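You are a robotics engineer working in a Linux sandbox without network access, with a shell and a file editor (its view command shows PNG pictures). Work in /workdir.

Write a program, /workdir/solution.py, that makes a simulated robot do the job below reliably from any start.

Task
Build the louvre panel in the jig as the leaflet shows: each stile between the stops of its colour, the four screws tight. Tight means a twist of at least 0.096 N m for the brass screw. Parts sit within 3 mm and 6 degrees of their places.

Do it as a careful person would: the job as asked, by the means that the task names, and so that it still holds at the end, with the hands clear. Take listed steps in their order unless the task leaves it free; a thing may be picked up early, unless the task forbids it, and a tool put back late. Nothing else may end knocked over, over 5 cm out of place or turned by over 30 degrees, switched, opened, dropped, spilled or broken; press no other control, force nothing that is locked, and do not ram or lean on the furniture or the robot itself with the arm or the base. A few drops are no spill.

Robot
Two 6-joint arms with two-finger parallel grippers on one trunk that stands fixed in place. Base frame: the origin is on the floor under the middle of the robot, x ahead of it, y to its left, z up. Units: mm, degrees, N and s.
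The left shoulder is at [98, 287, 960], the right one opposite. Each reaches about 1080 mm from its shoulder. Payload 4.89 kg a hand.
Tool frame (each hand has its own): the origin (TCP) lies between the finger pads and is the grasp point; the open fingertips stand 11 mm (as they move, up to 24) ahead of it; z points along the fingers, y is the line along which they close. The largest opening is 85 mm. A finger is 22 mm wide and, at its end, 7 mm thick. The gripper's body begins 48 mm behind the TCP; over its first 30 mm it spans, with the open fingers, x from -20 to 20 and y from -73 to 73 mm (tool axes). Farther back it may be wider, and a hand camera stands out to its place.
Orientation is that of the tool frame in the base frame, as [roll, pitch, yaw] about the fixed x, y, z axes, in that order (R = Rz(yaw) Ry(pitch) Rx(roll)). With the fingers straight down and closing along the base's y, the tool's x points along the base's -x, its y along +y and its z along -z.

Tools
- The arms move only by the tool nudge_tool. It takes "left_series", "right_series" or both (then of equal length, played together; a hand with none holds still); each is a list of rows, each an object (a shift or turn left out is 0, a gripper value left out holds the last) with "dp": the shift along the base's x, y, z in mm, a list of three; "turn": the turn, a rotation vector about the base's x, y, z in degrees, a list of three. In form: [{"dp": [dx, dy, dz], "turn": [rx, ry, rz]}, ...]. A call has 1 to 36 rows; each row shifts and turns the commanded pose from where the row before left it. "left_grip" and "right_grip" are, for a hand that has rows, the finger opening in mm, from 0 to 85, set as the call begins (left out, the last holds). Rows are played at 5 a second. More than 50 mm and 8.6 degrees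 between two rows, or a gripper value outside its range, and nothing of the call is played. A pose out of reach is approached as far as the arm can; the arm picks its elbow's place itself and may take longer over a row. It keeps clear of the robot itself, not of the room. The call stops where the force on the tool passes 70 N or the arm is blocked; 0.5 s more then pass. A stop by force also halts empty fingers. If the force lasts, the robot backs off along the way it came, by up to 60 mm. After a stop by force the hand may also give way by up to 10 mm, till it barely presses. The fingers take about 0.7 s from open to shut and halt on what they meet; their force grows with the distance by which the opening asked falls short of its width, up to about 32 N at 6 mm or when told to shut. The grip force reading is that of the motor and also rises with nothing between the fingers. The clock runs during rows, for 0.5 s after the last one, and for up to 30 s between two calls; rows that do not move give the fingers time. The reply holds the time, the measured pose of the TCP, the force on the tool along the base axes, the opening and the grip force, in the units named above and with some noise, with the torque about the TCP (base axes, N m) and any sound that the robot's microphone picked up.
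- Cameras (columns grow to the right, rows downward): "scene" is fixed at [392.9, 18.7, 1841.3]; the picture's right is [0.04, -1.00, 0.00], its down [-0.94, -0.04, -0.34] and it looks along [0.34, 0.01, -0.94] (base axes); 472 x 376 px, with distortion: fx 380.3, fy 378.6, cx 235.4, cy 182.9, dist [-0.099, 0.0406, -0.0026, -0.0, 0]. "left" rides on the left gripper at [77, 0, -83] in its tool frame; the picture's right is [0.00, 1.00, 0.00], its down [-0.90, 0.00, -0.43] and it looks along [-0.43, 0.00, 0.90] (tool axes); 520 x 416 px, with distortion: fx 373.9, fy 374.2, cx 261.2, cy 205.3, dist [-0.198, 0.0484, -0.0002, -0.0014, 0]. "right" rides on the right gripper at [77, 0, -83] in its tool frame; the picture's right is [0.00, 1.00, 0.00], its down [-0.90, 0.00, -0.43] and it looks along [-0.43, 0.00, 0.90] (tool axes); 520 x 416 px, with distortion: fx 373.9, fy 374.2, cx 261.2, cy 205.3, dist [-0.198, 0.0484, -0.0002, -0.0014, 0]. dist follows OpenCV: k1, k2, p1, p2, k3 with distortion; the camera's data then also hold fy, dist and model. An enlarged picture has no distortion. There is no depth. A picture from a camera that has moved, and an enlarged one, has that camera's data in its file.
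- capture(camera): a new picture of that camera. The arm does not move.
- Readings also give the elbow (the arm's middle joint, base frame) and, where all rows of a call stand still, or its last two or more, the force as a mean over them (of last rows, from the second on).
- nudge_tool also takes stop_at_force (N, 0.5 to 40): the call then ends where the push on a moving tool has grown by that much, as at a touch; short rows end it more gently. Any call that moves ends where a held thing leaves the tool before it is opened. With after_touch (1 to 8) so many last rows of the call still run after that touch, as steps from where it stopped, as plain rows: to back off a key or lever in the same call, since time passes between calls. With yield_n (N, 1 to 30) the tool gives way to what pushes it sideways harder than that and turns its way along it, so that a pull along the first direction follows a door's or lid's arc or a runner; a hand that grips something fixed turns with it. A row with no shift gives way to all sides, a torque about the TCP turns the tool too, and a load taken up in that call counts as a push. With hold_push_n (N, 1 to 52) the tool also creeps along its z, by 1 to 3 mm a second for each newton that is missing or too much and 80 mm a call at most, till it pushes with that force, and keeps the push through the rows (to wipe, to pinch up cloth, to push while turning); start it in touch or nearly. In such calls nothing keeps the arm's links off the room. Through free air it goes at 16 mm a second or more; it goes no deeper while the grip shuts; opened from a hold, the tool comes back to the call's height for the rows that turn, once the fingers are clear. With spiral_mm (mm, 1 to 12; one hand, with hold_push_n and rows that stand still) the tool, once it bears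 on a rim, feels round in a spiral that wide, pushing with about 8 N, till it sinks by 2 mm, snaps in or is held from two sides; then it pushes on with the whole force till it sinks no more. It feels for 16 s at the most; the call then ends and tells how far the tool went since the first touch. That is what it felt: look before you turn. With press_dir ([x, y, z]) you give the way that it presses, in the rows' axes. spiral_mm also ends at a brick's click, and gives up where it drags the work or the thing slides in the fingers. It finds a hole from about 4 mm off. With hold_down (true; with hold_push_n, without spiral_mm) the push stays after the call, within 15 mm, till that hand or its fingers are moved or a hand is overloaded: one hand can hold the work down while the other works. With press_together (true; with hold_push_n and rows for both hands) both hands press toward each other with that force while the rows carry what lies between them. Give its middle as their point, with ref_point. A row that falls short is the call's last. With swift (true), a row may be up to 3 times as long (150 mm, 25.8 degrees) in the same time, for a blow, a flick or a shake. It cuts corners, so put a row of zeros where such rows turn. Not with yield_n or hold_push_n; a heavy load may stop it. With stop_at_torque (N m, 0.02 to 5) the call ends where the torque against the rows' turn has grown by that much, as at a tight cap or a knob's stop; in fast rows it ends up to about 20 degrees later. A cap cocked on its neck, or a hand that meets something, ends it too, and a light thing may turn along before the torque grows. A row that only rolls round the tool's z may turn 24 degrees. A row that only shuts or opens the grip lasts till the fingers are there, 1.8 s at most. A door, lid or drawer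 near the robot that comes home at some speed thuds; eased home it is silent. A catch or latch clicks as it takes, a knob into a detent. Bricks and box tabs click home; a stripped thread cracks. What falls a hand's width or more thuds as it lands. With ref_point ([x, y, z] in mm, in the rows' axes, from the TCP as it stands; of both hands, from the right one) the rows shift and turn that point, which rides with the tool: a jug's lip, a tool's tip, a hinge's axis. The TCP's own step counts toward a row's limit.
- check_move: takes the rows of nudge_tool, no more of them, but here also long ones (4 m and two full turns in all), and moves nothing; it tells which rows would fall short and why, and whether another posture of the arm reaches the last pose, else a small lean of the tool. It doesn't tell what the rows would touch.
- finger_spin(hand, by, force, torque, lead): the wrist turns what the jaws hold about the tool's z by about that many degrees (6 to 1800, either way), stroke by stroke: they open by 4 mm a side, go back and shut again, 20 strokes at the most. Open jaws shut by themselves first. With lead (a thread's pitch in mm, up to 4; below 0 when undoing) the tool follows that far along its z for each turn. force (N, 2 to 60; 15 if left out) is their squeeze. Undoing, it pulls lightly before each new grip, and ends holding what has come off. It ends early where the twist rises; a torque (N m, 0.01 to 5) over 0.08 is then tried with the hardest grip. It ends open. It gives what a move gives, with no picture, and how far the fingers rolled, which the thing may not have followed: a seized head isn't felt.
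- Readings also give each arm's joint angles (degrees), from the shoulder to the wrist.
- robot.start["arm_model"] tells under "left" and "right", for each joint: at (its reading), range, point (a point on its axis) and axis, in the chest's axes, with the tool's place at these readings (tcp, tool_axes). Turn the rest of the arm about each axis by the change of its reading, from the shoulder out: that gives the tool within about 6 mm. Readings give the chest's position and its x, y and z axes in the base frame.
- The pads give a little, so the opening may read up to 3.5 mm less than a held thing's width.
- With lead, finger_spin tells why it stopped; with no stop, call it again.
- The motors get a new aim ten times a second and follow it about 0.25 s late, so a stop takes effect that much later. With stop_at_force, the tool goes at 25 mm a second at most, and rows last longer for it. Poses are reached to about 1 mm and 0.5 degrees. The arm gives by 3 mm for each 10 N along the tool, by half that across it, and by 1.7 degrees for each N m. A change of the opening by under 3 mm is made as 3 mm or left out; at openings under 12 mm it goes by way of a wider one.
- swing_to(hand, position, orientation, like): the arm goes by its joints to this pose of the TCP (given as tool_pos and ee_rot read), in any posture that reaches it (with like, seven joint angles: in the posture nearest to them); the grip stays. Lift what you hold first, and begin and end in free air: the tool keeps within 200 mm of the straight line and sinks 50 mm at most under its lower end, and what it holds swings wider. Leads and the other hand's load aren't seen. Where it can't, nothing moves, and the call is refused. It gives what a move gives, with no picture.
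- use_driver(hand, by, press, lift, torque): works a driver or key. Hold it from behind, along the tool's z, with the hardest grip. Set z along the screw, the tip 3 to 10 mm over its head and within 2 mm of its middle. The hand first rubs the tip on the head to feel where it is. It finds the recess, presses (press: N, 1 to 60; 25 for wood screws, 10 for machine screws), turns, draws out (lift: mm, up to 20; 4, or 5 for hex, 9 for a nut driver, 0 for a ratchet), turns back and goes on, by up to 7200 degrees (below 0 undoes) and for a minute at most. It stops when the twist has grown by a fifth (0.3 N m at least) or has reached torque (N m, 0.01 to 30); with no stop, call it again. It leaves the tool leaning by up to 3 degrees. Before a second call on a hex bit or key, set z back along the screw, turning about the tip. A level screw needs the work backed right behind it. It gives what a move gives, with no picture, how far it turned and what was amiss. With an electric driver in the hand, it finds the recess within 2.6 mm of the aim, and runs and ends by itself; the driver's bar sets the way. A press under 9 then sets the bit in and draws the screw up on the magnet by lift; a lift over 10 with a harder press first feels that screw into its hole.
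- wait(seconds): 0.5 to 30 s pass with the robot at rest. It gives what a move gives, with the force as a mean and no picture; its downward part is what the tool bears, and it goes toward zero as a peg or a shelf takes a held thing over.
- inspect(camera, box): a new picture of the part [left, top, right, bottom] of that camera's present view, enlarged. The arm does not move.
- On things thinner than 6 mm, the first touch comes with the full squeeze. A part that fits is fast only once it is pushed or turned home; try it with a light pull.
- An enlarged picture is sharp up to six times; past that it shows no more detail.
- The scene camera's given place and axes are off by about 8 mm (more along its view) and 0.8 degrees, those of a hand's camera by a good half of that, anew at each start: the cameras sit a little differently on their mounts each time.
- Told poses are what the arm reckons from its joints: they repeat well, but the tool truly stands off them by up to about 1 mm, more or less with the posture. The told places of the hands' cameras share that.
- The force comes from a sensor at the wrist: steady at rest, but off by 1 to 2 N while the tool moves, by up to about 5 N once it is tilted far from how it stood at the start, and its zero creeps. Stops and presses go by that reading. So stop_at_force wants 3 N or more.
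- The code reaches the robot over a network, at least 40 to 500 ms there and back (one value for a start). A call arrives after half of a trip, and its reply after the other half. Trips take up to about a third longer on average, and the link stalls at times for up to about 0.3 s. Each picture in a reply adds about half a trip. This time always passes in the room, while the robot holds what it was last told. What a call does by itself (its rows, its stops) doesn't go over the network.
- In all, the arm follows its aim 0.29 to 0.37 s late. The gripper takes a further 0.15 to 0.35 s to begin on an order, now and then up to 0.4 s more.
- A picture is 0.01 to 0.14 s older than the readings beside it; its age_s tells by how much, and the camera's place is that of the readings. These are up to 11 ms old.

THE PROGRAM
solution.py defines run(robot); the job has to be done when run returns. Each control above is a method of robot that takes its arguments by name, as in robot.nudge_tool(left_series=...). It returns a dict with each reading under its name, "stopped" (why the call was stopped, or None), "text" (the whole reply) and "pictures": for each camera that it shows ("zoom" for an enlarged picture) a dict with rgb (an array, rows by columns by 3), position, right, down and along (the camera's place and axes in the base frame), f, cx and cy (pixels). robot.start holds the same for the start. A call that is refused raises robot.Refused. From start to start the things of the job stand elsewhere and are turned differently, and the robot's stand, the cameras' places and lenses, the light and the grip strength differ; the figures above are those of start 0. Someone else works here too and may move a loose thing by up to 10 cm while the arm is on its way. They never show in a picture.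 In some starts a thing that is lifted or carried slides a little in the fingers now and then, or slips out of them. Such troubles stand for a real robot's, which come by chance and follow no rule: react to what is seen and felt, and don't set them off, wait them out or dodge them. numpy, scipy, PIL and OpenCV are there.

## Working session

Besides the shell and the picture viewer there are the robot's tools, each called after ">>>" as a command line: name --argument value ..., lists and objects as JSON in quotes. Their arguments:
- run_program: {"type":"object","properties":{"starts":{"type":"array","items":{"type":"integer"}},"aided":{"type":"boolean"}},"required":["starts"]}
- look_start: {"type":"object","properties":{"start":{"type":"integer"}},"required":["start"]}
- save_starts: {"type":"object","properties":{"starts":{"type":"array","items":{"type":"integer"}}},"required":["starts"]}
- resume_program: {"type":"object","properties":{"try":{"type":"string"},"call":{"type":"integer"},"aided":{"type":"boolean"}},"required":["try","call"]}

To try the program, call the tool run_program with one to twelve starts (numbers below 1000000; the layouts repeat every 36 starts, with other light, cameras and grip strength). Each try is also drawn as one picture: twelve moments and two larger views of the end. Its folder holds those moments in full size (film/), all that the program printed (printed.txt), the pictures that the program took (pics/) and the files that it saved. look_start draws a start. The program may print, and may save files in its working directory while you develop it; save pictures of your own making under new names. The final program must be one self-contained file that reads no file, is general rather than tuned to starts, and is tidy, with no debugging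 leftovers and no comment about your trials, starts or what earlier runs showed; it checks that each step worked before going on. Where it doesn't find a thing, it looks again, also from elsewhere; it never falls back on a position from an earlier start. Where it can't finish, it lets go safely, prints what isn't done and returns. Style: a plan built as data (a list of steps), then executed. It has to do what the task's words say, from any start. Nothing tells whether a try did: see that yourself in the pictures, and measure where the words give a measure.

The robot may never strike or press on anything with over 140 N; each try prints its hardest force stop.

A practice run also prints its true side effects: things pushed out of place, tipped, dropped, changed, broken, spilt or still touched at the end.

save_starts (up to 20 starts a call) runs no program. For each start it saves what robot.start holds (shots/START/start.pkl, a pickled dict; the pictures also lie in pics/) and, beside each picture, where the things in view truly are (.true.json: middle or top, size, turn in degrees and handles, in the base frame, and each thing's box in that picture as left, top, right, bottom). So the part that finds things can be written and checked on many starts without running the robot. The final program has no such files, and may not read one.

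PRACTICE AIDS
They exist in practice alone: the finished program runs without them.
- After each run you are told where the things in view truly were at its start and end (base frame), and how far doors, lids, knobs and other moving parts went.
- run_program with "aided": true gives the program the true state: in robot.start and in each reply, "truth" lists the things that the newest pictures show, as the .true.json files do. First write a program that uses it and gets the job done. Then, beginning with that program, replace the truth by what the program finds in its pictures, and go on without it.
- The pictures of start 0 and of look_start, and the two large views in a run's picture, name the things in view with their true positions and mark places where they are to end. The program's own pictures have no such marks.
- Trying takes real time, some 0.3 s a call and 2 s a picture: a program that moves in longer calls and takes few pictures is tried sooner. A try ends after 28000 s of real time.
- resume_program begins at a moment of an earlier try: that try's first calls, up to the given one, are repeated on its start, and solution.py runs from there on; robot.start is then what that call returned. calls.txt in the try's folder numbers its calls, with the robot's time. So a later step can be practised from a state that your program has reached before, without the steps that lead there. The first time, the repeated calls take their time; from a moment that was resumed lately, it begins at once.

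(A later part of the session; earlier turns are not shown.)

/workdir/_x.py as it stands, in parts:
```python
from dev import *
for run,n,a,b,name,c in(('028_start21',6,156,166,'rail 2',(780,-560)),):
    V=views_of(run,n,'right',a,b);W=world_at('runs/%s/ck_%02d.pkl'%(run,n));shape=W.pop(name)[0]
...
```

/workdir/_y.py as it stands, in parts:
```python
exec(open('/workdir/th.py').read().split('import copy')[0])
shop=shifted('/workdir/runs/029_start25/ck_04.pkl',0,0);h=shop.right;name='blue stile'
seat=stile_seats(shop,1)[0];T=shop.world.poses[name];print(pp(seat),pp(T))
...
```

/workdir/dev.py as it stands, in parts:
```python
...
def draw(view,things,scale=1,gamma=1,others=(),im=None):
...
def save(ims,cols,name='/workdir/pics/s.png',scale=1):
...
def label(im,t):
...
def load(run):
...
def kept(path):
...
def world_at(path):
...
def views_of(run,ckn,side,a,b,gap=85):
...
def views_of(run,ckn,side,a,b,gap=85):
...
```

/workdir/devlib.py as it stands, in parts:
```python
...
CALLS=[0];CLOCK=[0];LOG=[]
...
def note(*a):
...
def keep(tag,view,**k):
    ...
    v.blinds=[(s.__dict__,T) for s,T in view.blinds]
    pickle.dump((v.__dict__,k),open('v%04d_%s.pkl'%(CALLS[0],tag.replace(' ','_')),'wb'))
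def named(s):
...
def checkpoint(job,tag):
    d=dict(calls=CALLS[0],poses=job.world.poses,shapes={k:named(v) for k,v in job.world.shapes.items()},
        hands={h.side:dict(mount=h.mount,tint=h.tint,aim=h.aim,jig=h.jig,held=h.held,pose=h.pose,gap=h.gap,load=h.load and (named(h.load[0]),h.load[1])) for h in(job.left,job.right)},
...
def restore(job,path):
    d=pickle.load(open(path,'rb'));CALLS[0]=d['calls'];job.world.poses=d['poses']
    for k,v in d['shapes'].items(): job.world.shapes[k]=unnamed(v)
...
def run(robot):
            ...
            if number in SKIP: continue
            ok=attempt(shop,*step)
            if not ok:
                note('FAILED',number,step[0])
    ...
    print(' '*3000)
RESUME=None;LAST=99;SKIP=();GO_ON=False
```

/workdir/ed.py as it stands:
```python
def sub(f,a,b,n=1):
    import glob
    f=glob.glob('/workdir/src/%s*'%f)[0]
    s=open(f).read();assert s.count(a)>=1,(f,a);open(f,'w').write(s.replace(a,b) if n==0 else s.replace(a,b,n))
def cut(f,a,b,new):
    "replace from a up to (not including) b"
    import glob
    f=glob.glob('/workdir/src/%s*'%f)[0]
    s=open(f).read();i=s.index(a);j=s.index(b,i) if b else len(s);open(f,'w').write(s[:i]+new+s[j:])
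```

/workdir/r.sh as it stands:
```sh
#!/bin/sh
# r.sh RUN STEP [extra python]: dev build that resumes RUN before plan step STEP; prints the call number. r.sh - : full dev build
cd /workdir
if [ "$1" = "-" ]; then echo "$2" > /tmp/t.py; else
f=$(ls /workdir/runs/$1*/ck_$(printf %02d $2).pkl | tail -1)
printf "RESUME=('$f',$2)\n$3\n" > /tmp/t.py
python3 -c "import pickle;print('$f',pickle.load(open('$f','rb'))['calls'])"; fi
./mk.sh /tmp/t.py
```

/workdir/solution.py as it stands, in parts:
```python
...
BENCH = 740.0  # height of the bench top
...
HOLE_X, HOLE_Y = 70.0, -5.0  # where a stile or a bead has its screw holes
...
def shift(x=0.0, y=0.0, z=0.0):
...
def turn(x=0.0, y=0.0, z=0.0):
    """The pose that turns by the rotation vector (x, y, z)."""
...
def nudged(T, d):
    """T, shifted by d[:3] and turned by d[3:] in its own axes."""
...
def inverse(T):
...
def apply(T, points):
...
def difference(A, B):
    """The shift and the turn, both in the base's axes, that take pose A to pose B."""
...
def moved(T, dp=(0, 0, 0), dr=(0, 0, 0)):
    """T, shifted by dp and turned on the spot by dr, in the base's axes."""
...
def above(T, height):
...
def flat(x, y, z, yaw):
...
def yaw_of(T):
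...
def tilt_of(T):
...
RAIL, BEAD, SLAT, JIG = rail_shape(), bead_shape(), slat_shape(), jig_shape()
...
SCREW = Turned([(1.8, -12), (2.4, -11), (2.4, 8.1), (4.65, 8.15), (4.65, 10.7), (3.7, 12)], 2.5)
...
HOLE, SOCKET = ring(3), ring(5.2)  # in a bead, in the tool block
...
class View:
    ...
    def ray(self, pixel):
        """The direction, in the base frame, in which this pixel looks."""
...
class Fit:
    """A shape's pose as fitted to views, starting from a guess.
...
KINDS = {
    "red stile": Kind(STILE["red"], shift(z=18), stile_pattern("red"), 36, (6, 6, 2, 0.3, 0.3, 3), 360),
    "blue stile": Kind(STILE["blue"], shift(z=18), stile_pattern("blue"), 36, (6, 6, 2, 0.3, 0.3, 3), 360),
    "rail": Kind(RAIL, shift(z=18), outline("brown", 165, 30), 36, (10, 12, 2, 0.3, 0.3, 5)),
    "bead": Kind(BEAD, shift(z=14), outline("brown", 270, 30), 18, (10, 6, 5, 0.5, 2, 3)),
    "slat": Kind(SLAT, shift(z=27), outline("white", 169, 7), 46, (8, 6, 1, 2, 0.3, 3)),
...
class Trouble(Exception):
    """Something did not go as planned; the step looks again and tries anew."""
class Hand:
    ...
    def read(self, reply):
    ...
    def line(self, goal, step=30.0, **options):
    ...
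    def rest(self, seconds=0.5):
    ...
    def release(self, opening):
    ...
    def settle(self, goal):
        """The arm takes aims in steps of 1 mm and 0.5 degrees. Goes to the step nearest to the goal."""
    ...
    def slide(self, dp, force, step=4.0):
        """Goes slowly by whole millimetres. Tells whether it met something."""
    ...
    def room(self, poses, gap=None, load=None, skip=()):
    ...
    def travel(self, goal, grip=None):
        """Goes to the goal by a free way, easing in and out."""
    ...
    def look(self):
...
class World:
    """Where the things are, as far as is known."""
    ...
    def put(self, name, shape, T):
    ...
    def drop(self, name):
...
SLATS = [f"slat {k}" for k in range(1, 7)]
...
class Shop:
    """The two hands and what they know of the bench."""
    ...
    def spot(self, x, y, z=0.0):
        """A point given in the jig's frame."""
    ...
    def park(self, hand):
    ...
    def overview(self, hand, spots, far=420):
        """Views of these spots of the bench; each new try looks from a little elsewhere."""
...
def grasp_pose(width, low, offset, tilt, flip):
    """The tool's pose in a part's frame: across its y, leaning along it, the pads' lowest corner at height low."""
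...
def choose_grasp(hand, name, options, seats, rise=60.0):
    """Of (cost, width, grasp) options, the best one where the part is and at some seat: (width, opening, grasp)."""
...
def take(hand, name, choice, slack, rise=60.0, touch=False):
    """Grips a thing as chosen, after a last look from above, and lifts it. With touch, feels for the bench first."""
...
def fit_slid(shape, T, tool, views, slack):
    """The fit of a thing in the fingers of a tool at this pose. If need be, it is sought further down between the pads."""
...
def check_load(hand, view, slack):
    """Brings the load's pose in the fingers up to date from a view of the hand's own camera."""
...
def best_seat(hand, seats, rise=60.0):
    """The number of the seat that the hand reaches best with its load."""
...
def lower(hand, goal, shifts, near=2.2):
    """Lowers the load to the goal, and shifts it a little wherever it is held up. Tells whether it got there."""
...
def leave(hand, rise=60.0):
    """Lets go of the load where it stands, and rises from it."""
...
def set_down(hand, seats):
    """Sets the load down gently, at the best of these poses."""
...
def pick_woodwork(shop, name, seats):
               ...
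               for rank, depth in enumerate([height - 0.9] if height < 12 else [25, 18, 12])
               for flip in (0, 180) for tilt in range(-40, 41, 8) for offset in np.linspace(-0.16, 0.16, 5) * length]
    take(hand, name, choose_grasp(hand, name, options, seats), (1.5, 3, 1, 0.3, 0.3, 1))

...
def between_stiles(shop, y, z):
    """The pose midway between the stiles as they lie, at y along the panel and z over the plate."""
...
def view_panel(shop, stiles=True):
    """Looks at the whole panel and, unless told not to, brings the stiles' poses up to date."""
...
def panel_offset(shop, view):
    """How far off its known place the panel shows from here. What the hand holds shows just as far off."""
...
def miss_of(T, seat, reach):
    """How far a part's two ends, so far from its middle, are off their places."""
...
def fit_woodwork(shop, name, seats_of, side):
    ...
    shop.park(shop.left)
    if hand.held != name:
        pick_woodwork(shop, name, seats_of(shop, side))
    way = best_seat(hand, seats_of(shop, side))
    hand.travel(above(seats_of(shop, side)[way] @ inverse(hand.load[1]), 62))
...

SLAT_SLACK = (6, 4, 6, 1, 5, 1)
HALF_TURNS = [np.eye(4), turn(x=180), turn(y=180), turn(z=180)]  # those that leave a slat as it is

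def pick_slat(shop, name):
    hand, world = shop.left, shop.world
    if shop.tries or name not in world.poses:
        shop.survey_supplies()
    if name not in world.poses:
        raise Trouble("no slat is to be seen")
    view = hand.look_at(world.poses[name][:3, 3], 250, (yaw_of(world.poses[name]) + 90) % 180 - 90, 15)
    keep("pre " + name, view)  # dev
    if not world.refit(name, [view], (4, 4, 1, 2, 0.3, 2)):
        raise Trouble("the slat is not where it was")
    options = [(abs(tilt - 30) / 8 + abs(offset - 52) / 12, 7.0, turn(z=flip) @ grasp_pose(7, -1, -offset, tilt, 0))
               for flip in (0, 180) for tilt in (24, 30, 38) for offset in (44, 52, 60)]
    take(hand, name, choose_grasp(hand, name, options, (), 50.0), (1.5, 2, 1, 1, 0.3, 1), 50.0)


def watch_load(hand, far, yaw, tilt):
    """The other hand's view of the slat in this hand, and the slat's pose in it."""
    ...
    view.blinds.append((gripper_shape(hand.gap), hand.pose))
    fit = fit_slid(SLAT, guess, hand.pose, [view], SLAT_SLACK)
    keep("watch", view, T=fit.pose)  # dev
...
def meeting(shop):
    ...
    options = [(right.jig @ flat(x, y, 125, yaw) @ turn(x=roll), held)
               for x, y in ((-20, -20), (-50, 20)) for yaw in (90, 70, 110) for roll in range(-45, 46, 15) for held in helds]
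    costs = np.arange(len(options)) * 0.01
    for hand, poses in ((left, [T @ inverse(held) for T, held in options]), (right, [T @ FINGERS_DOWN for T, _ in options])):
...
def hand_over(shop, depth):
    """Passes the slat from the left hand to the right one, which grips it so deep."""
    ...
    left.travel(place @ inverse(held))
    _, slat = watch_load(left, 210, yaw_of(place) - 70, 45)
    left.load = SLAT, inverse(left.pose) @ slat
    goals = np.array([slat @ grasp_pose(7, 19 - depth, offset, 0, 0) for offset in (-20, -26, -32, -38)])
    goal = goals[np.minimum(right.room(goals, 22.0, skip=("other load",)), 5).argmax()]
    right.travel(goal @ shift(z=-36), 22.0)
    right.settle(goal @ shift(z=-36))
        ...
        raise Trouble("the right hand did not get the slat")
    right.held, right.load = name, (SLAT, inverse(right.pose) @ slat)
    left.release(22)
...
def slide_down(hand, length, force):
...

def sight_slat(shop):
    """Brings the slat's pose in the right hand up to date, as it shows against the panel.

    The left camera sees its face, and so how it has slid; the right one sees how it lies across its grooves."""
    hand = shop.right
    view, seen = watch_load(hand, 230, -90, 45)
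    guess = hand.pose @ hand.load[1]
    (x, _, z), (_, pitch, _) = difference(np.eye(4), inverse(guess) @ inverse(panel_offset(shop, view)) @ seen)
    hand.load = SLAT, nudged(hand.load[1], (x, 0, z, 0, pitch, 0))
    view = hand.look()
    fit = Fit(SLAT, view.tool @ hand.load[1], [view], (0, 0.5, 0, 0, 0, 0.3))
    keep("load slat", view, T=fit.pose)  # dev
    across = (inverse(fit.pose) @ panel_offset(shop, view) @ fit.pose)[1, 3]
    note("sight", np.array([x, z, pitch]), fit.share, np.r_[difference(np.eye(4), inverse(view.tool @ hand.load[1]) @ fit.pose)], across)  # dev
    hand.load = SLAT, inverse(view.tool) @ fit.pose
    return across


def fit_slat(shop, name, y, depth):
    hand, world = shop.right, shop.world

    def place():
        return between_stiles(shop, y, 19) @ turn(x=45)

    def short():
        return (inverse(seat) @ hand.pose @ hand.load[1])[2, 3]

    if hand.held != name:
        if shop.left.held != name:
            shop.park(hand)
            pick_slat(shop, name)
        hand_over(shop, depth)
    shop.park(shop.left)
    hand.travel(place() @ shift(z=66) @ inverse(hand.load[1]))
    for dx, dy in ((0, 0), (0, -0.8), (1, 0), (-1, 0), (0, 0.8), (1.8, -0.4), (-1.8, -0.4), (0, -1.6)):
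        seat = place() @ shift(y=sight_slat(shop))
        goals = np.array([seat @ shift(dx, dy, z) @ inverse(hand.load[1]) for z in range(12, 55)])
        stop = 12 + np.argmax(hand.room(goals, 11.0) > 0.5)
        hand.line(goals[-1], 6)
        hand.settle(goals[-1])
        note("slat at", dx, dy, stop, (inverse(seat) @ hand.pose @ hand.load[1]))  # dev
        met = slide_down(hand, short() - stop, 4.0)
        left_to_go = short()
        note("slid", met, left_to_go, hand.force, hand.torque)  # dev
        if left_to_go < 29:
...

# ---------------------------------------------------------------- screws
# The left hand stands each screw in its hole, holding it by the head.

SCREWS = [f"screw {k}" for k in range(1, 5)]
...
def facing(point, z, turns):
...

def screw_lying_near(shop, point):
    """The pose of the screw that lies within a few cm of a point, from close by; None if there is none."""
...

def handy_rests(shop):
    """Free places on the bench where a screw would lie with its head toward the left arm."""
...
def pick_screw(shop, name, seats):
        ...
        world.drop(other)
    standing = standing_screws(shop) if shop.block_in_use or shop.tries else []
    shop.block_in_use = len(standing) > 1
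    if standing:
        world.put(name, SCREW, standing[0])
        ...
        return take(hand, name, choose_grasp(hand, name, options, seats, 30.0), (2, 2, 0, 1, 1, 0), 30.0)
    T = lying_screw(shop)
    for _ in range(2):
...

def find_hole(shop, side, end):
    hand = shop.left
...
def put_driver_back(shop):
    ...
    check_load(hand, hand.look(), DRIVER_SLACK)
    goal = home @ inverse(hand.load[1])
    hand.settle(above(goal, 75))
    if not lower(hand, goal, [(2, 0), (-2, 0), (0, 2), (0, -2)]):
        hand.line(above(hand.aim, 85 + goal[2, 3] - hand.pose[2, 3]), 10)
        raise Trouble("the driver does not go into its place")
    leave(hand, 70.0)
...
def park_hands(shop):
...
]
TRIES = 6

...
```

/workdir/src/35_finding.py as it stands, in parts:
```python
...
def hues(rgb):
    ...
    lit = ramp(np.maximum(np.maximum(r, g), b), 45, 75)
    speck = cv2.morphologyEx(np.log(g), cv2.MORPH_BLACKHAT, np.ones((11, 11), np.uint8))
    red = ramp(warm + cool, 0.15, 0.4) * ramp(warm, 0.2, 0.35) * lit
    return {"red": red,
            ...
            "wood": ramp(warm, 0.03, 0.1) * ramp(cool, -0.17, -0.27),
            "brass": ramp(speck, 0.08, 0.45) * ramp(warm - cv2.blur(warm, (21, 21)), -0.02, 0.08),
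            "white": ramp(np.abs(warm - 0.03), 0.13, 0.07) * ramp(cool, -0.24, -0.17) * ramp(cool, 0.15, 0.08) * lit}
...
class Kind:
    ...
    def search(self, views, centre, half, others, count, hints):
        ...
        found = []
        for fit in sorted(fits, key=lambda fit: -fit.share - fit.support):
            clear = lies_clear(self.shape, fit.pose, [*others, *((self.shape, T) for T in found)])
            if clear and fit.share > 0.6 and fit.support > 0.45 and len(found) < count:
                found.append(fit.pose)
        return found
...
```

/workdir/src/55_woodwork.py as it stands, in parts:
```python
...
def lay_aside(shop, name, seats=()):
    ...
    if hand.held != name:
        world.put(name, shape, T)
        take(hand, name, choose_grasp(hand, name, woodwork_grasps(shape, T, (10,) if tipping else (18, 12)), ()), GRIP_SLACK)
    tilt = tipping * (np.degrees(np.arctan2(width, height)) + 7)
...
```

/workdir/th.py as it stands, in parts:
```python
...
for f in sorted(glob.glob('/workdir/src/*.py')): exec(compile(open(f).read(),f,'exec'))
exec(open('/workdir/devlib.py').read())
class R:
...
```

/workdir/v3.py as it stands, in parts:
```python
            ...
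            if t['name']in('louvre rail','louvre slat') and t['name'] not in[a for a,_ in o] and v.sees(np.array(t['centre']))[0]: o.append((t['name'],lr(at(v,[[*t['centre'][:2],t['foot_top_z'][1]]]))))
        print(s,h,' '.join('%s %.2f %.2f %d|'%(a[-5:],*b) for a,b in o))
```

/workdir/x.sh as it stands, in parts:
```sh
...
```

```bash
cd /workdir && cat > /tmp/e.py <<'E'
from ed import *
sub('55','''    if hand.held != name:
        world.drop(name)
    spots =''','''    spots =''')
sub('55','''        world.put(name, shape, T)
        take(''','''        take(''')
# ---- slats
sub('60','SLAT_SLACK = (6, 4, 6, 1, 5, 1)','SLAT_SLACK = (6, 0.3, 5, 0.5, 5, 0.5)')
cut('60','def pick_slat','def watch_load','''def pick_slat(shop, name):
    """Takes a slat near one end: by its faces where it stands on edge, by its edges where it lies flat."""
    hand = shop.left
    T = shop.locate(hand, name, shop.survey_supplies)
    if abs(T[2, 2]) > 0.7:
        options = bar_grasps(SLAT, T, (20, 13), (-52, -44, -60), (30, 24, 38, 12), 30)
    else:
        options = bar_grasps(SLAT, T, (), (-52, -44, -60, -68), range(-24, 41, 8), 8)
    options += [(cost + 1, width, grasp @ turn(z=180)) for cost, width, grasp in options]
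    take(hand, name, choose_grasp(hand, name, options, (), 50.0), (1.5, 2, 1, 1, 0.3, 1), 50.0)


''')
sub('60','fit = fit_slid(SLAT, guess, hand.pose, [view], SLAT_SLACK)','fit = fit_slid(hand, hand.pose, [view], SLAT_SLACK)')
sub('60','for yaw in (90, 70, 110) for roll','for yaw in (90, 70, 110, 180, 0) for roll')
sub('60','costs = np.arange(len(options)) * 0.01','costs = np.arange(len(options)) * 0.02')
sub('60','watch_load(left, 210, yaw_of(place) - 70, 45)','watch_load(left, 210, (yaw_of(place) - 25) % 180 - 45, 45)')
cut('60','    goals = np.array([slat @ grasp_pose','    right.travel(goal','''    grasps = np.array([grasp_pose(7, 19 - depth, offset, 0, 0) @ turn(z=flip) for flip in (0,) for offset in (-20, -26, -32, -38)])
    grasp = grasps[np.minimum(right.room(slat @ grasps, 22.0, skip=("other load",)), 5).argmax()]
    goal = slat @ grasp
''')
sub('60',' @ turn(z=flip) for flip in (0,) for offset',' for offset')
sub('60','(SLAT, inverse(right.pose) @ slat)','(SLAT, between_pads(inverse(right.pose) @ slat, grasp))')
cut('60','def sight_slat',None,'''def sight_slat(shop):
    """Brings the slat's pose in the right hand up to date; the left camera sees its face, and so how it has slid.

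    Tells how far across the grooves the right camera sees the panel off its known place."""
    hand = shop.right
    view, seen = watch_load(hand, 230, -90, 45)
    guess = hand.pose @ hand.load[1]
    (x, _, z), (_, pitch, _) = difference(np.eye(4), inverse(guess) @ inverse(panel_offset(shop, view)) @ seen)
    hand.load = SLAT, nudged(hand.load[1], (x, 0, z, 0, pitch, 0))
    across = panel_offset(shop, hand.look())[:3, 3] @ guess[:3, 1]
    note("sight", np.array([x, z, pitch]), across)  # dev
    return across


def enter_slat(shop, place):
    """Slides the slat into its grooves as far as the fingers can follow, and lets go. Tells how far it has yet to go."""
    hand = shop.right

    def short():
        return (inverse(seat) @ hand.pose @ hand.load[1])[2, 3]

    shop.park(shop.left)
    hand.travel(place @ shift(z=66) @ inverse(hand.load[1]))
    for dx, dy in SEARCH:
        seat = place @ shift(y=sight_slat(shop))
        goals = np.array([seat @ shift(dx, 0.9 * dy, z) @ inverse(hand.load[1]) for z in range(12, 55)])
        stop = 12 + np.argmax(np.r_[hand.room(goals[:16], 11.0) > 0.5, True])
        hand.line(goals[-1], 6)
        hand.settle(goals[-1])
        note("slat at", dx, dy, stop, (inverse(seat) @ hand.pose @ hand.load[1]))  # dev
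        met = slide_down(hand, short() - stop, 4.0)
        left_to_go = short()
        note("slid", met, left_to_go, hand.force, hand.torque)  # dev
        if left_to_go < 30.5:
            hand.release(11)
            slide_down(hand, -18, 15.0)
            return left_to_go
        slide_down(hand, left_to_go - 54, 15.0)
    raise Trouble("the slat does not enter its grooves")


def push_slat(shop, place, out):
    """Pushes a slat that stands out by so much to the ends of its grooves, with the shut fingertips."""
    hand, push = shop.right, place @ shift(y=4) @ grasp_pose(0, 19, -10, 0, 0)
    hand.travel(push @ shift(z=-out - 8), 0.0)
    slide_down(hand, out + 9, 5.0)
    note("pushed", (inverse(push) @ hand.pose)[:3, 3], hand.force)  # dev
    hand.line(hand.aim @ shift(z=-50), 15)


def slat_in_grooves(shop, name, place):
    """Looks for a slat in the grooves. Tells how far its ends are off their places, or None if there is none."""
    world = shop.world
    shop.park(shop.left)
    view = view_panel(shop)
    fits = [Fit(SLAT, place @ shift(z=out), [view], (2, 0.5, 5, 1, 2, 0.3), world.things(skip=(name,))) for out in (0, 10, 20, 30)]
    fit = max(fits, key=lambda fit: fit.share - 0.1 * (fit is not fits[0]))
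    note("MISS", name, np.array([fit.share for fit in fits]), miss_of(fit.pose, place, 80).ravel())  # dev
    if fit.share < 0.55 or abs((inverse(place) @ fit.pose)[1, 3]) > 2.5:
        return None
    world.put(name, SLAT, fit.pose)
    return miss_of(fit.pose, place, 80)


def fit_slat(shop, name, y, depth):
    def place():
        return between_stiles(shop, y, 19) @ turn(x=45)

    held = name in (shop.left.held, shop.right.held)
    miss = slat_in_grooves(shop, name, place()) if shop.tries and not held else None
    if miss is not None:
        push_slat(shop, place(), np.linalg.norm(miss, axis=1).max())
    else:
        if not held:
            shop.park(shop.right)
            pick_slat(shop, name)
        if shop.right.held != name:
            hand_over(shop, depth)
        out = enter_slat(shop, place())
        shop.world.lost[name] = place()
        push_slat(shop, place(), out)
    miss = slat_in_grooves(shop, name, place())
    if miss is None or miss[:, 2].max() > 1.8 or np.linalg.norm(miss, axis=1).max() > 3.5:
        raise Trouble("the slat is not home")
    shop.seated.add(name)
''')
sub('60','met = slide_down(hand, short() - stop, 4.0)','slide_down(hand, short() - stop, 4.0)')
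sub('60','note("slid", met, left_to_go','note("slid", left_to_go')
# ---- screws
sub('70','# ---------------------------------------------------------------- screws','\n\n# ---------------------------------------------------------------- screws')
cut('70','def screw_lying_near','def handy_rests','''def lying_fits(shop, view, centre, reach, count):
    """Fits of what looks like a screw lying round a point, on the bench or on top of something; the best first."""
    kind, things = KINDS["screw"], shop.world.on_bench()
    tall = [(shop.world.shapes[name], T) for name, T in shop.world.poses.items() if name in ("leaflet", "comb", *SLATS, *SCREWS)]
    guesses = kind.guesses([view], centre, (reach, reach), count, tall, Relief(things, centre, reach))
    return sorted((kind.fit(T, [view], things) for score, T in guesses if score > 0.2), key=lambda fit: -fit.share)


def screw_lying_near(shop, point):
    """The pose of the screw that lies within a few cm of a point, from close by; None if there is none."""
    view = look_down_at(shop, point, 170)
    keep("lying", view)  # dev
    fits = lying_fits(shop, view, point, 36, 3)
    note("lying", *[np.r_[fit.share, fit.pose[:3, 3].round()] for fit in fits])  # dev
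    return fits[0].pose if fits and fits[0].share > 0.7 else None


def lying_screw(shop, name):
    """The pose of a loose screw. One that has fallen is sought there first."""
    fallen = [apply(inverse(shop.right.jig), T[:3, 3])[:2] for T in [shop.world.lost.get(name)] if T is not None]
    for x, y in [*fallen, *SCREW_SPOTS]:
        view, = shop.overview(shop.left, [(x, y)], 300)
        fits = lying_fits(shop, view, shop.spot(x, y), 220, 8)
        note("loose", *[np.r_[fit.share, fit.pose[:3, 3].round()] for fit in fits])  # dev
        for fit in fits[:3]:
            T = screw_lying_near(shop, fit.pose[:3, 3]) if fit.share > 0.72 else None
            if T is not None:
                return T
    raise Trouble("no screw is to be seen")


''')
sub('70','T = lying_screw(shop)','T = lying_screw(shop, name)')
sub('70','''    standing = standing_screws(shop) if shop.block_in_use or shop.tries else []
    shop.block_in_use = len(standing) > 1
''','''    standing = []
    if (shop.block_in_use or shop.tries) and (name not in world.lost or shop.tries > 2):
        standing = standing_screws(shop)
        shop.block_in_use = len(standing) > 1
''')
cut('70','def find_hole',None,'''def find_hole(view, place):
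    """The middle of the screw hole near its place, or None if it does not show."""
    keep("hole", view)  # dev
    fit = Fit(HOLE, shift(*place), [view], (3, 3, 0, 0, 0, 0))
    note("hole", fit.share, fit.pose[:3, 3] - place)  # dev
    return fit.pose[:3, 3] if fit.share > 0.75 else None


def stands_in_hole(shop, name, view, hole):
    """Whether a screw shows standing in a hole, and the hole no longer does. If so, it counts as seated."""
    fit = Fit(SCREW, facing(hole, STARTED, [0])[0], [view], (1.5, 1.5, 1, 2, 2, 0), shop.world.things(skip=(name,)))
    note("STANDS", name, fit.share, fit.support, fit.pose[:3, 3] - (*hole[:2], STARTED), tilt_of(fit.pose))  # dev
    if fit.share < 0.5 or fit.pose[2, 3] > STARTED + 4 or np.linalg.norm(fit.pose[:2, 3] - hole[:2]) > 3.5:
        return False
    shop.world.put(name, SCREW, facing(fit.pose[:3, 3], STARTED, [0])[0])
    shop.seated.add(name)
    return True


def fit_screw(shop, name, side, end):
    hand = shop.left
    shop.park(shop.right)
    place = apply(hand.jig, (95 * side, HOLE_X * end, 44))
    view = look_down_at(shop, place, 160)
    hole = find_hole(view, place)
    if hand.held != name:
        if hole is None and stands_in_hole(shop, name, view, place):
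            return
        pick_screw(shop, name, facing(place, STARTED, range(-45, 46, 15)))
    if hole is None:
        hole = find_hole(look_down_at(shop, place, 160), place)
    if hole is None:
        raise Trouble("the screw hole is not to be seen")
    seats = facing(hole, STARTED, range(-45, 46, 15))
    seat = seats[best_seat(hand, [above(seat, 1) for seat in seats], 30.0)]
    hover = above(seat, 21) @ inverse(hand.load[1])
    beside = moved(hover, shop.spot(104 * side, 150, 52) - place)  # the way along the bead keeps the screw off the open slats
    if hand.room([beside], load=hand.load)[0] > 14:
        hand.travel(beside)
    hand.travel(hover)
    for dx, dy in [*SEARCH, (1, 1), (-1, -1), (1, -1), (-1, 1)]:
        check_load(hand, hand.look(), (0.5, 0.4, 0.8, 3, 6, 0))
        goal = seat @ shift(dx, dy) @ inverse(hand.load[1])
        hand.settle(above(goal, 14))
        hand.slide((0, 0, -15), 3.5, 1.0)
        short = hand.pose[2, 3] - goal[2, 3]
        note("screw down", dx, dy, hand.force, np.r_[difference(goal, hand.pose)])  # dev
        if short < 3.5:
            break
        hand.line(above(hand.aim, 21 - short), 6)
    else:
        set_down(hand, handy_rests(shop))
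        shop.world.lost[name] = shop.world.poses.pop(name)
        raise Trouble("the screw does not enter its hole")
    leave(hand, 30.0)
    shop.world.lost[name] = shop.world.poses.pop(name)
    view = hand.look()
    keep("stood", view)  # dev
    if not stands_in_hole(shop, name, view, hole):
        raise Trouble("the screw does not stand in its hole")
''')
sub('70','''    else:
        set_down(hand, handy_rests(shop))
        shop.world.lost[name] = shop.world.poses.pop(name)
''','''    else:
''')
# ---- driver
sub('80','''    goal = home @ inverse(hand.load[1])
    hand.settle(above(goal, 75))
    if not lower(hand, goal, [(2, 0), (-2, 0), (0, 2), (0, -2)]):
        hand.line(above(hand.aim, 85 + goal[2, 3] - hand.pose[2, 3]), 10)
        raise''','''    goal = moved(home, (*np.multiply(2, SEARCH[shop.tries % len(SEARCH)]), 0)) @ inverse(hand.load[1])
    hand.settle(above(goal, 75))
    short = lower(hand, goal, (67, 56))
    if short > 2.5:
        hand.line(above(hand.aim, 85 - short), 10)
        raise''')
# ---- plan
cut('90','TRIES = 6',None,'''TRIES = 8


def back_off(shop):
    """After a trouble: checks what the hands hold, and raises those that are close to something."""
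    for hand in (shop.left, shop.right):
        hand.rest()
        hand.aim = hand.pose
        if not hand.held and hand.room([hand.pose], 85.0)[0] < 10:
            hand.line(moved(hand.aim, 45 * way_out(hand.aim)), 15, stop_at_force=15)


def attempt(shop, title, action, *details):
    """Does a step, trying again after a trouble. Tells whether it is done."""
    shop.world.snags.clear()
    for shop.tries in range(TRIES):
        try:
            if shop.tries:
                back_off(shop)
            action(shop, *details)
            return True
        except (Trouble, shop.robot.Refused) as trouble:
            print(f"{title}: {trouble}")
            note("TROUBLE", title, trouble, shop.left.reply["stopped"], shop.right.reply["stopped"])  # dev
    return False


def let_go(shop):
    """Lowers what the hands still hold until it rests on something, and releases it."""
    for hand in (shop.left, shop.right):
        if hand.held == "driver":
            put_driver_back(shop)
        elif hand.held:
            hand.slide((0, 0, BENCH - hand.pose[2, 3]), 4.0)
            leave(hand)
    park_hands(shop)


def run(robot):
    shop = Shop(robot)
    for number, step in enumerate(PLAN):
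        if not attempt(shop, *step):
            attempt(shop, "let go", let_go)
            print("Not done: " + "; ".join(title for title, *_ in PLAN[number:]))
            return
    print("The panel is built.")
''')
E
python3 /tmp/e.py && python3 - <<'E'
s=open('/workdir/devlib.py').read()
s=s.replace("""open('v%04d_%s.pkl'%(CALLS[0],tag.replace(' ','_')),'wb'))""","""open('v%04d_%s_%d.pkl'%(CALLS[0],tag.replace(' ','_'),len(LOG)),'wb'));LOG.append(0)""")
s=s.replace("poses=job.world.poses,","poses=job.world.poses,lost=job.world.lost,").replace("job.world.poses=d['poses']","job.world.poses=d['poses'];job.world.lost=d.get('lost',{});job.jig_cleared=True")
s=s.replace("""            ok=attempt(shop,*step)
""","""            STEP[0]=number;ok=attempt(shop,*step)
""")
s=s.replace("RESUME=None;","""STEP=[0];DROPS={};RNG=np.random.default_rng(1)
_play=Hand.play
def chaos_play(self,poses,grip=None,**k):
    "dev only: lets the load fall during a travel. DROPS: step -> list of (travel count with load, share of the way)"
    todo=DROPS.get(STEP[0])
    if todo and self.held and not k and sys._getframe(1).f_code.co_name=='travel' and len(poses)>3:
        n,share=todo[0]
        if n>0: todo[0]=(n-1,share)
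        else:
            todo.pop(0);c=max(2,int(len(poses)*share));held=self.held
            if c>2: _play(self,poses[:c-2])
            self.held=None;_play(self,poses[c-2:c+1],self.gap+16);note('CHAOS drop',held,self.pose@self.load[1]);_play(self,[self.aim]*2);_play(self,[self.aim]*5,0);self.held=held
            self.mind_load();return True
    return _play(self,poses,grip,**k)
Hand.play=chaos_play
import sys
RESUME=None;""")
open('/workdir/devlib.py','w').write(s)
E
./r.sh - "" && python3 -m pyflakes solution.py 2>/dev/null | head; ./x.sh <<'E'
for f in sorted(glob.glob('src/[5-9]*.py')): exec(compile(open(f).read(),f,'exec'))
class S: pass
shop=S();shop.world=World();W=world_at('runs/029_start17/ck_16.pkl')
for k,(s,T) in W.items(): shop.world.put(k,s,T)
for f in ('v0664_stood','v0684_survey','v0687_lying','v0690_survey','v0669_hole','v0550_hole'):
    v=kept('runs/029_start17/%s*'%f);r=v.ray((260,200));c=v.pose[:3,3]+r*(760-v.pose[2,3])/r[2];t=time.time()
    print(f,[np.r_[F.share,F.pose[:3,3].round()] for F in lying_fits(shop,v,c,220,8)],time.time()-t)
E
```

```text
v0664_stood [array([  1., 867.,  13., 799.]), array([  0.98, 951.  ,  19.  , 744.  ]), array([  0.61, 853.  ,  85.  , 755.  ]), array([   0.5,  806. , -161. ,  791. ]), array([   0.,  818., -187.,  755.]), array([   0.,  802., -188.,  755.]), array([  0., 901.,  87., 755.]), array([  0., 885.,   6., 755.])] 0.4859297275543213
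v0684_survey [array([  0.96, 950.  ,  19.  , 743.  ]), array([  0.75, 915.  ,  -0.  , 743.  ]), array([  0.56, 803.  , 167.  , 744.  ]), array([  0.52, 801.  , 269.  , 743.  ]), array([  0.51, 796.  , 235.  , 743.  ]), array([  0.48, 801.  , 201.  , 743.  ]), array([  0., 886.,   2., 755.]), array([  0., 896.,  83., 755.])] 0.5681095123291016
v0687_lying [array([  0.92, 916.  ,   0.  , 743.  ]), array([  0.78, 951.  ,  19.  , 743.  ]), array([  0.42, 863.  ,  22.  , 800.  ]), array([  0.35, 881.  ,  -3.  , 799.  ]), array([   0.,  903., -106.,  743.]), array([  0., 891.,  -7., 756.]), array([  0., 902., -49., 743.]), array([  0., 901., -80., 743.])] 0.5432627201080322
v0690_survey [array([  0.99, 926.  , 391.  , 743.  ]), array([  0.82, 863.  ,  89.  , 797.  ]), array([  0.78, 879.  ,  89.  , 797.  ]), array([  0.59, 800.  , 185.  , 743.  ]), array([  0.59, 803.  , 154.  , 743.  ]), array([  0.51, 794.  , 291.  , 743.  ]), array([  0.5, 798. , 222. , 743. ]), array([  0.48, 794.  , 253.  , 743.  ])] 0.5145714282989502
v0669_hole [array([  0.99, 951.  ,  19.  , 743.  ]), array([  0.88, 916.  ,   0.  , 743.  ]), array([  0.44, 867.  ,  13.  , 799.  ]), array([   0.,  901., -188.,  755.]), array([  0., 887.,   1., 755.]), array([  0., 857.,  89., 756.]), array([   0.,  909., -203.,  743.]), array([  0., 887.,  83., 755.])] 0.44666433334350586
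v0550_hole [array([  0.97, 951.  ,  19.  , 743.  ]), array([  0.77, 855.  ,  72.  , 791.  ]), array([  0.36, 966.  ,  24.  , 743.  ]), array([  0.27, 853.  ,  99.  , 798.  ]), array([  0.25, 900.  ,   7.  , 755.  ]), array([   0.,  900., -186.,  755.]), array([  0., 898.,  88., 755.]), array([   0.,  910., -201.,  743.])] 0.4751880168914795
```

```bash
cd /workdir && ./x.sh <<'E'
for f in sorted(glob.glob('src/[5-9]*.py')): exec(compile(open(f).read(),f,'exec'))
class S: pass
shop=S();shop.world=World();W=world_at('runs/029_start17/ck_16.pkl')
for k,(s,T) in W.items(): shop.world.put(k,s,T)
ims=[];hs=[]
for f,p in (('v0669_hole',(867,13,799)),('v0687_lying',(867,13,799)),('v0684_survey',(867,13,799)),('v0687_lying',(951,19,743)),('v0690_survey',(863,89,797)),('v0550_hole',(855,72,791))):
    v=kept('runs/029_start17/%s*'%f);F=lying_fits(shop,v,np.array(p,float),24,3)
    im=draw(v,[(SCREW,F[0].pose)] if F else [],3,0.8);c=(v.project(np.array(p,float))*3).astype(int).clip(110,1130)
    ims.append(label(im[c[1]-110:c[1]+110,c[0]-110:c[0]+110],'%.2f %.2f'%(F[0].share,F[0].support) if F else ''))
    P=Plan([v],3,p,(24,24),1.,(),Relief(shop.world.on_bench(),p,24));hs.append(cv2.resize(P.hue['brass']*255,(220,220)))
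save(ims+hs,6)
E
```

```text
(no output)
```

View /workdir/pics/s.png

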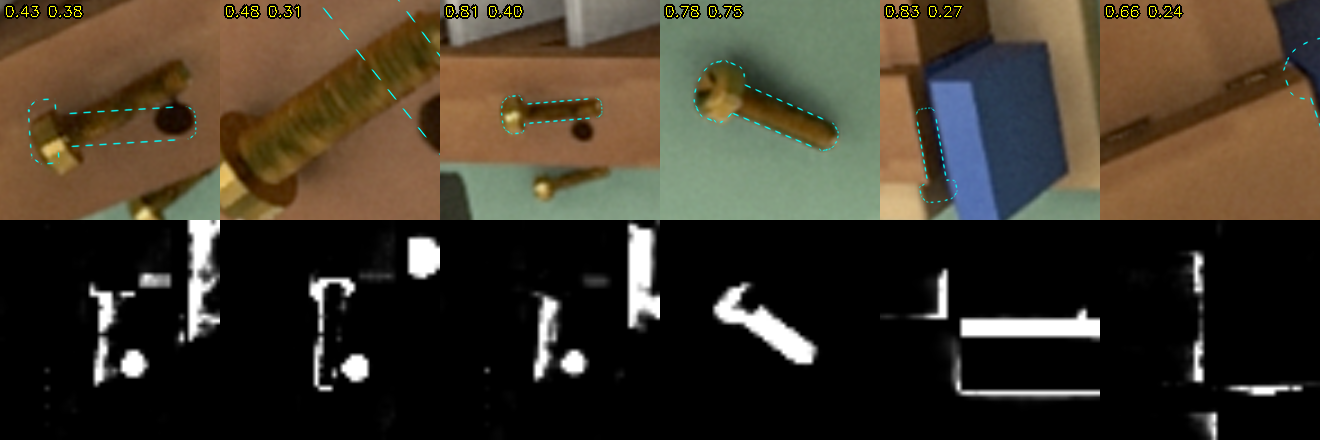

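```bash
cd /workdir && python3 - <<'E'
from ed import *
sub('35','''    speck = cv2.morphologyEx(np.log(g), cv2.MORPH_BLACKHAT, np.ones((11, 11), np.uint8))
''','''    speck = cv2.morphologyEx(cool + 0.3 * warm, cv2.MORPH_BLACKHAT, np.ones((13, 13), np.uint8))
''')
sub('35','ramp(speck, 0.08, 0.45) * ramp(warm - cv2.blur(warm, (21, 21)), -0.02, 0.08)','ramp(speck, 0.04, 0.22) * ramp(cool, -0.3, -0.5) * ramp(warm, 0.62, 0.5)')
sub('70','key=lambda fit: -fit.share)\n\n\ndef screw_lying_near','key=lambda fit: -fit.share - fit.support)\n\n\ndef screw_lying_near')
sub('70','if fits and fits[0].share > 0.7 else None','if fits and fits[0].share + fits[0].support > 1.25 else None')
sub('70','if fit.share > 0.72 else None','if fit.share + fit.support > 1.0 else None')
E
./x.sh <<'E'
for f in sorted(glob.glob('src/[5-9]*.py')): exec(compile(open(f).read(),f,'exec'))
class S: pass
shop=S();shop.world=World();W=world_at('runs/029_start17/ck_16.pkl')
for k,(s,T) in W.items(): shop.world.put(k,s,T)
ims=[];hs=[]
for f,p in (('v0669_hole',(867,13,799)),('v0687_lying',(867,13,799)),('v0684_survey',(867,13,799)),('v0687_lying',(951,19,743)),('v0690_survey',(863,89,797)),('v0684_survey',(915,0,743))):
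    v=kept('runs/029_start17/%s*'%f);F=lying_fits(shop,v,np.array(p,float),24,3)
    im=draw(v,[(SCREW,F[0].pose)] if F else [],3,0.8);c=(v.project(np.array(p,float))*3).astype(int).clip(110,1130)
    ims.append(label(im[c[1]-110:c[1]+110,c[0]-110:c[0]+110],'%.2f %.2f'%(F[0].share,F[0].support) if F else ''))
    P=Plan([v],3,p,(24,24),1.,(),Relief(shop.world.on_bench(),p,24));hs.append(cv2.resize(P.hue['brass']*255,(220,220)))
save(ims+hs,6)
for f in ('v0684_survey','v0690_survey'):
    v=kept('runs/029_start17/%s*'%f);r=v.ray((260,200));c=v.pose[:3,3]+r*(760-v.pose[2,3])/r[2]
    print(f,*[np.r_[F.share+F.support,F.pose[:3,3].round()] for F in lying_fits(shop,v,c,220,8)][:5])
# loose screws in the survey views of other starts
for run in('029_start22','029_start25','029_start33','028_start21','028_start32','029_start17'):
    s=run.split('start')[1];tr=json.load(open(glob.glob('shots/%s/pics/*scene*true.json'%s)[0]));tr=tr if isinstance(tr,list) else tr.get('things',tr)
    shop.world=World()
    for k,(sh,T) in world_at('runs/%s/ck_02.pkl'%run).items(): shop.world.put(k,sh,T)
    for v in views_of(run,2,'left',44,50)[:2]:
        r=v.ray((260,200));c=v.pose[:3,3]+r*(760-v.pose[2,3])/r[2]
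        print(run,*[np.r_[F.share+F.support,F.pose[:3,3].round()] for F in lying_fits(shop,v,c,220,8)][:4])
print(str(tr)[:600])
E
```

```text
v0684_survey [  1.78 950.    19.   743.  ] [  1.55 915.     0.   743.  ] [  1.23 867.    13.   799.  ] [  1.06 921.   -16.   743.  ] [  1.01 866.    -7.   799.  ]
v0690_survey [  1.97 926.   391.   743.  ] [  1.27 867.    89.   797.  ] [  1.13 803.   155.   743.  ] [  1. 800. 185. 743.] [  0.96 914.   406.   743.  ]
029_start22 [  1.12 908.   237.   758.  ] [  1.08 900.   289.   758.  ] [  1.04 916.   185.   758.  ] [  0.98 924.   135.   758.  ]
029_start22 [  0. 886. 446. 852.] [  0. 915. 463. 743.] [  0. 948. 486. 743.] [   0. 1048.  437.  743.]
029_start25 [  1.88 928.   544.   743.  ] [  1.23 965.   301.   758.  ] [  1.11 970.   403.   758.  ] [  1.09 968.   352.   758.  ]
029_start25 [  0. 875. 569. 813.] [  0. 858. 559. 813.] [  0. 905. 629. 743.] [  0. 819. 615. 743.]
029_start33 [  1.88 924.    94.   743.  ] [  1.37 908.   188.   758.  ] [  1.2 910.  240.  758. ]
029_start33 [  0.41 863.   422.   970.  ] [  0. 871. 447. 813.] [  0. 916. 478. 743.] [  0. 830. 520. 743.]
028_start21 [  1.39 942.   123.   758.  ] [  1.31 939.   175.   758.  ] [  1.11 935.   228.   758.  ] [  0.93 722.    39.   797.  ]
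028_start21 [  0.67 814.   387.   970.  ] [  0. 895. 413. 743.] [  0. 820. 467. 743.] [  0. 819. 448. 743.]
028_start32 [  1.89 877.   265.   743.  ] [   1.76 1016.    297.    758.  ] [  1.69 980.   259.   758.  ] [  1.54 995.   255.   758.  ]
028_start32 [  0. 848. 551. 743.] [  0. 777. 596. 743.] [  0. 784. 617. 743.] [  0. 840. 627. 743.]
029_start17 [  2. 793. 210. 743.] [  1.76 794.   176.   743.  ] [  1.52 932.   385.   743.  ] [  1.52 792.   241.   743.  ]
029_start17 [  0.55 752.   451.   970.  ] [  0. 745. 519. 743.] [  0. 745. 481. 813.] [  0. 803. 532. 743.]
[{'name': 'red-tipped stile', 'centre': [774.0, -264.0, 758.0], 'size': [270.0, 30.0, 36.0], 'yaw': -7.0, 'tilt': 0, 'foot_top_z': [740.0, 776.0], 'box': [295, 123, 320, 196]}, {'name': 'louvre rail', 'centre': [798.0, -526.0, 758.0], 'size': [30.0, 169.0, 36.0], 'yaw': -96.0, 'tilt': 0, 'foot_top_z': [740.0, 776.0], 'box': [360, 113, 373, 129]}, {'name': 'cover bead', 'centre': [845.0, -396.0, 754.0], 'size': [270.0, 30.0, 8.0], 'yaw': 176.0, 'tilt': 0, 'foot_top_z': [750.0, 758.0], 'box': [320, 100, 342, 149]}, {'name': 'blue-tipped stile', 'centre': [783.0, -327.0, 758.0], 'size': [270.0, 3
```

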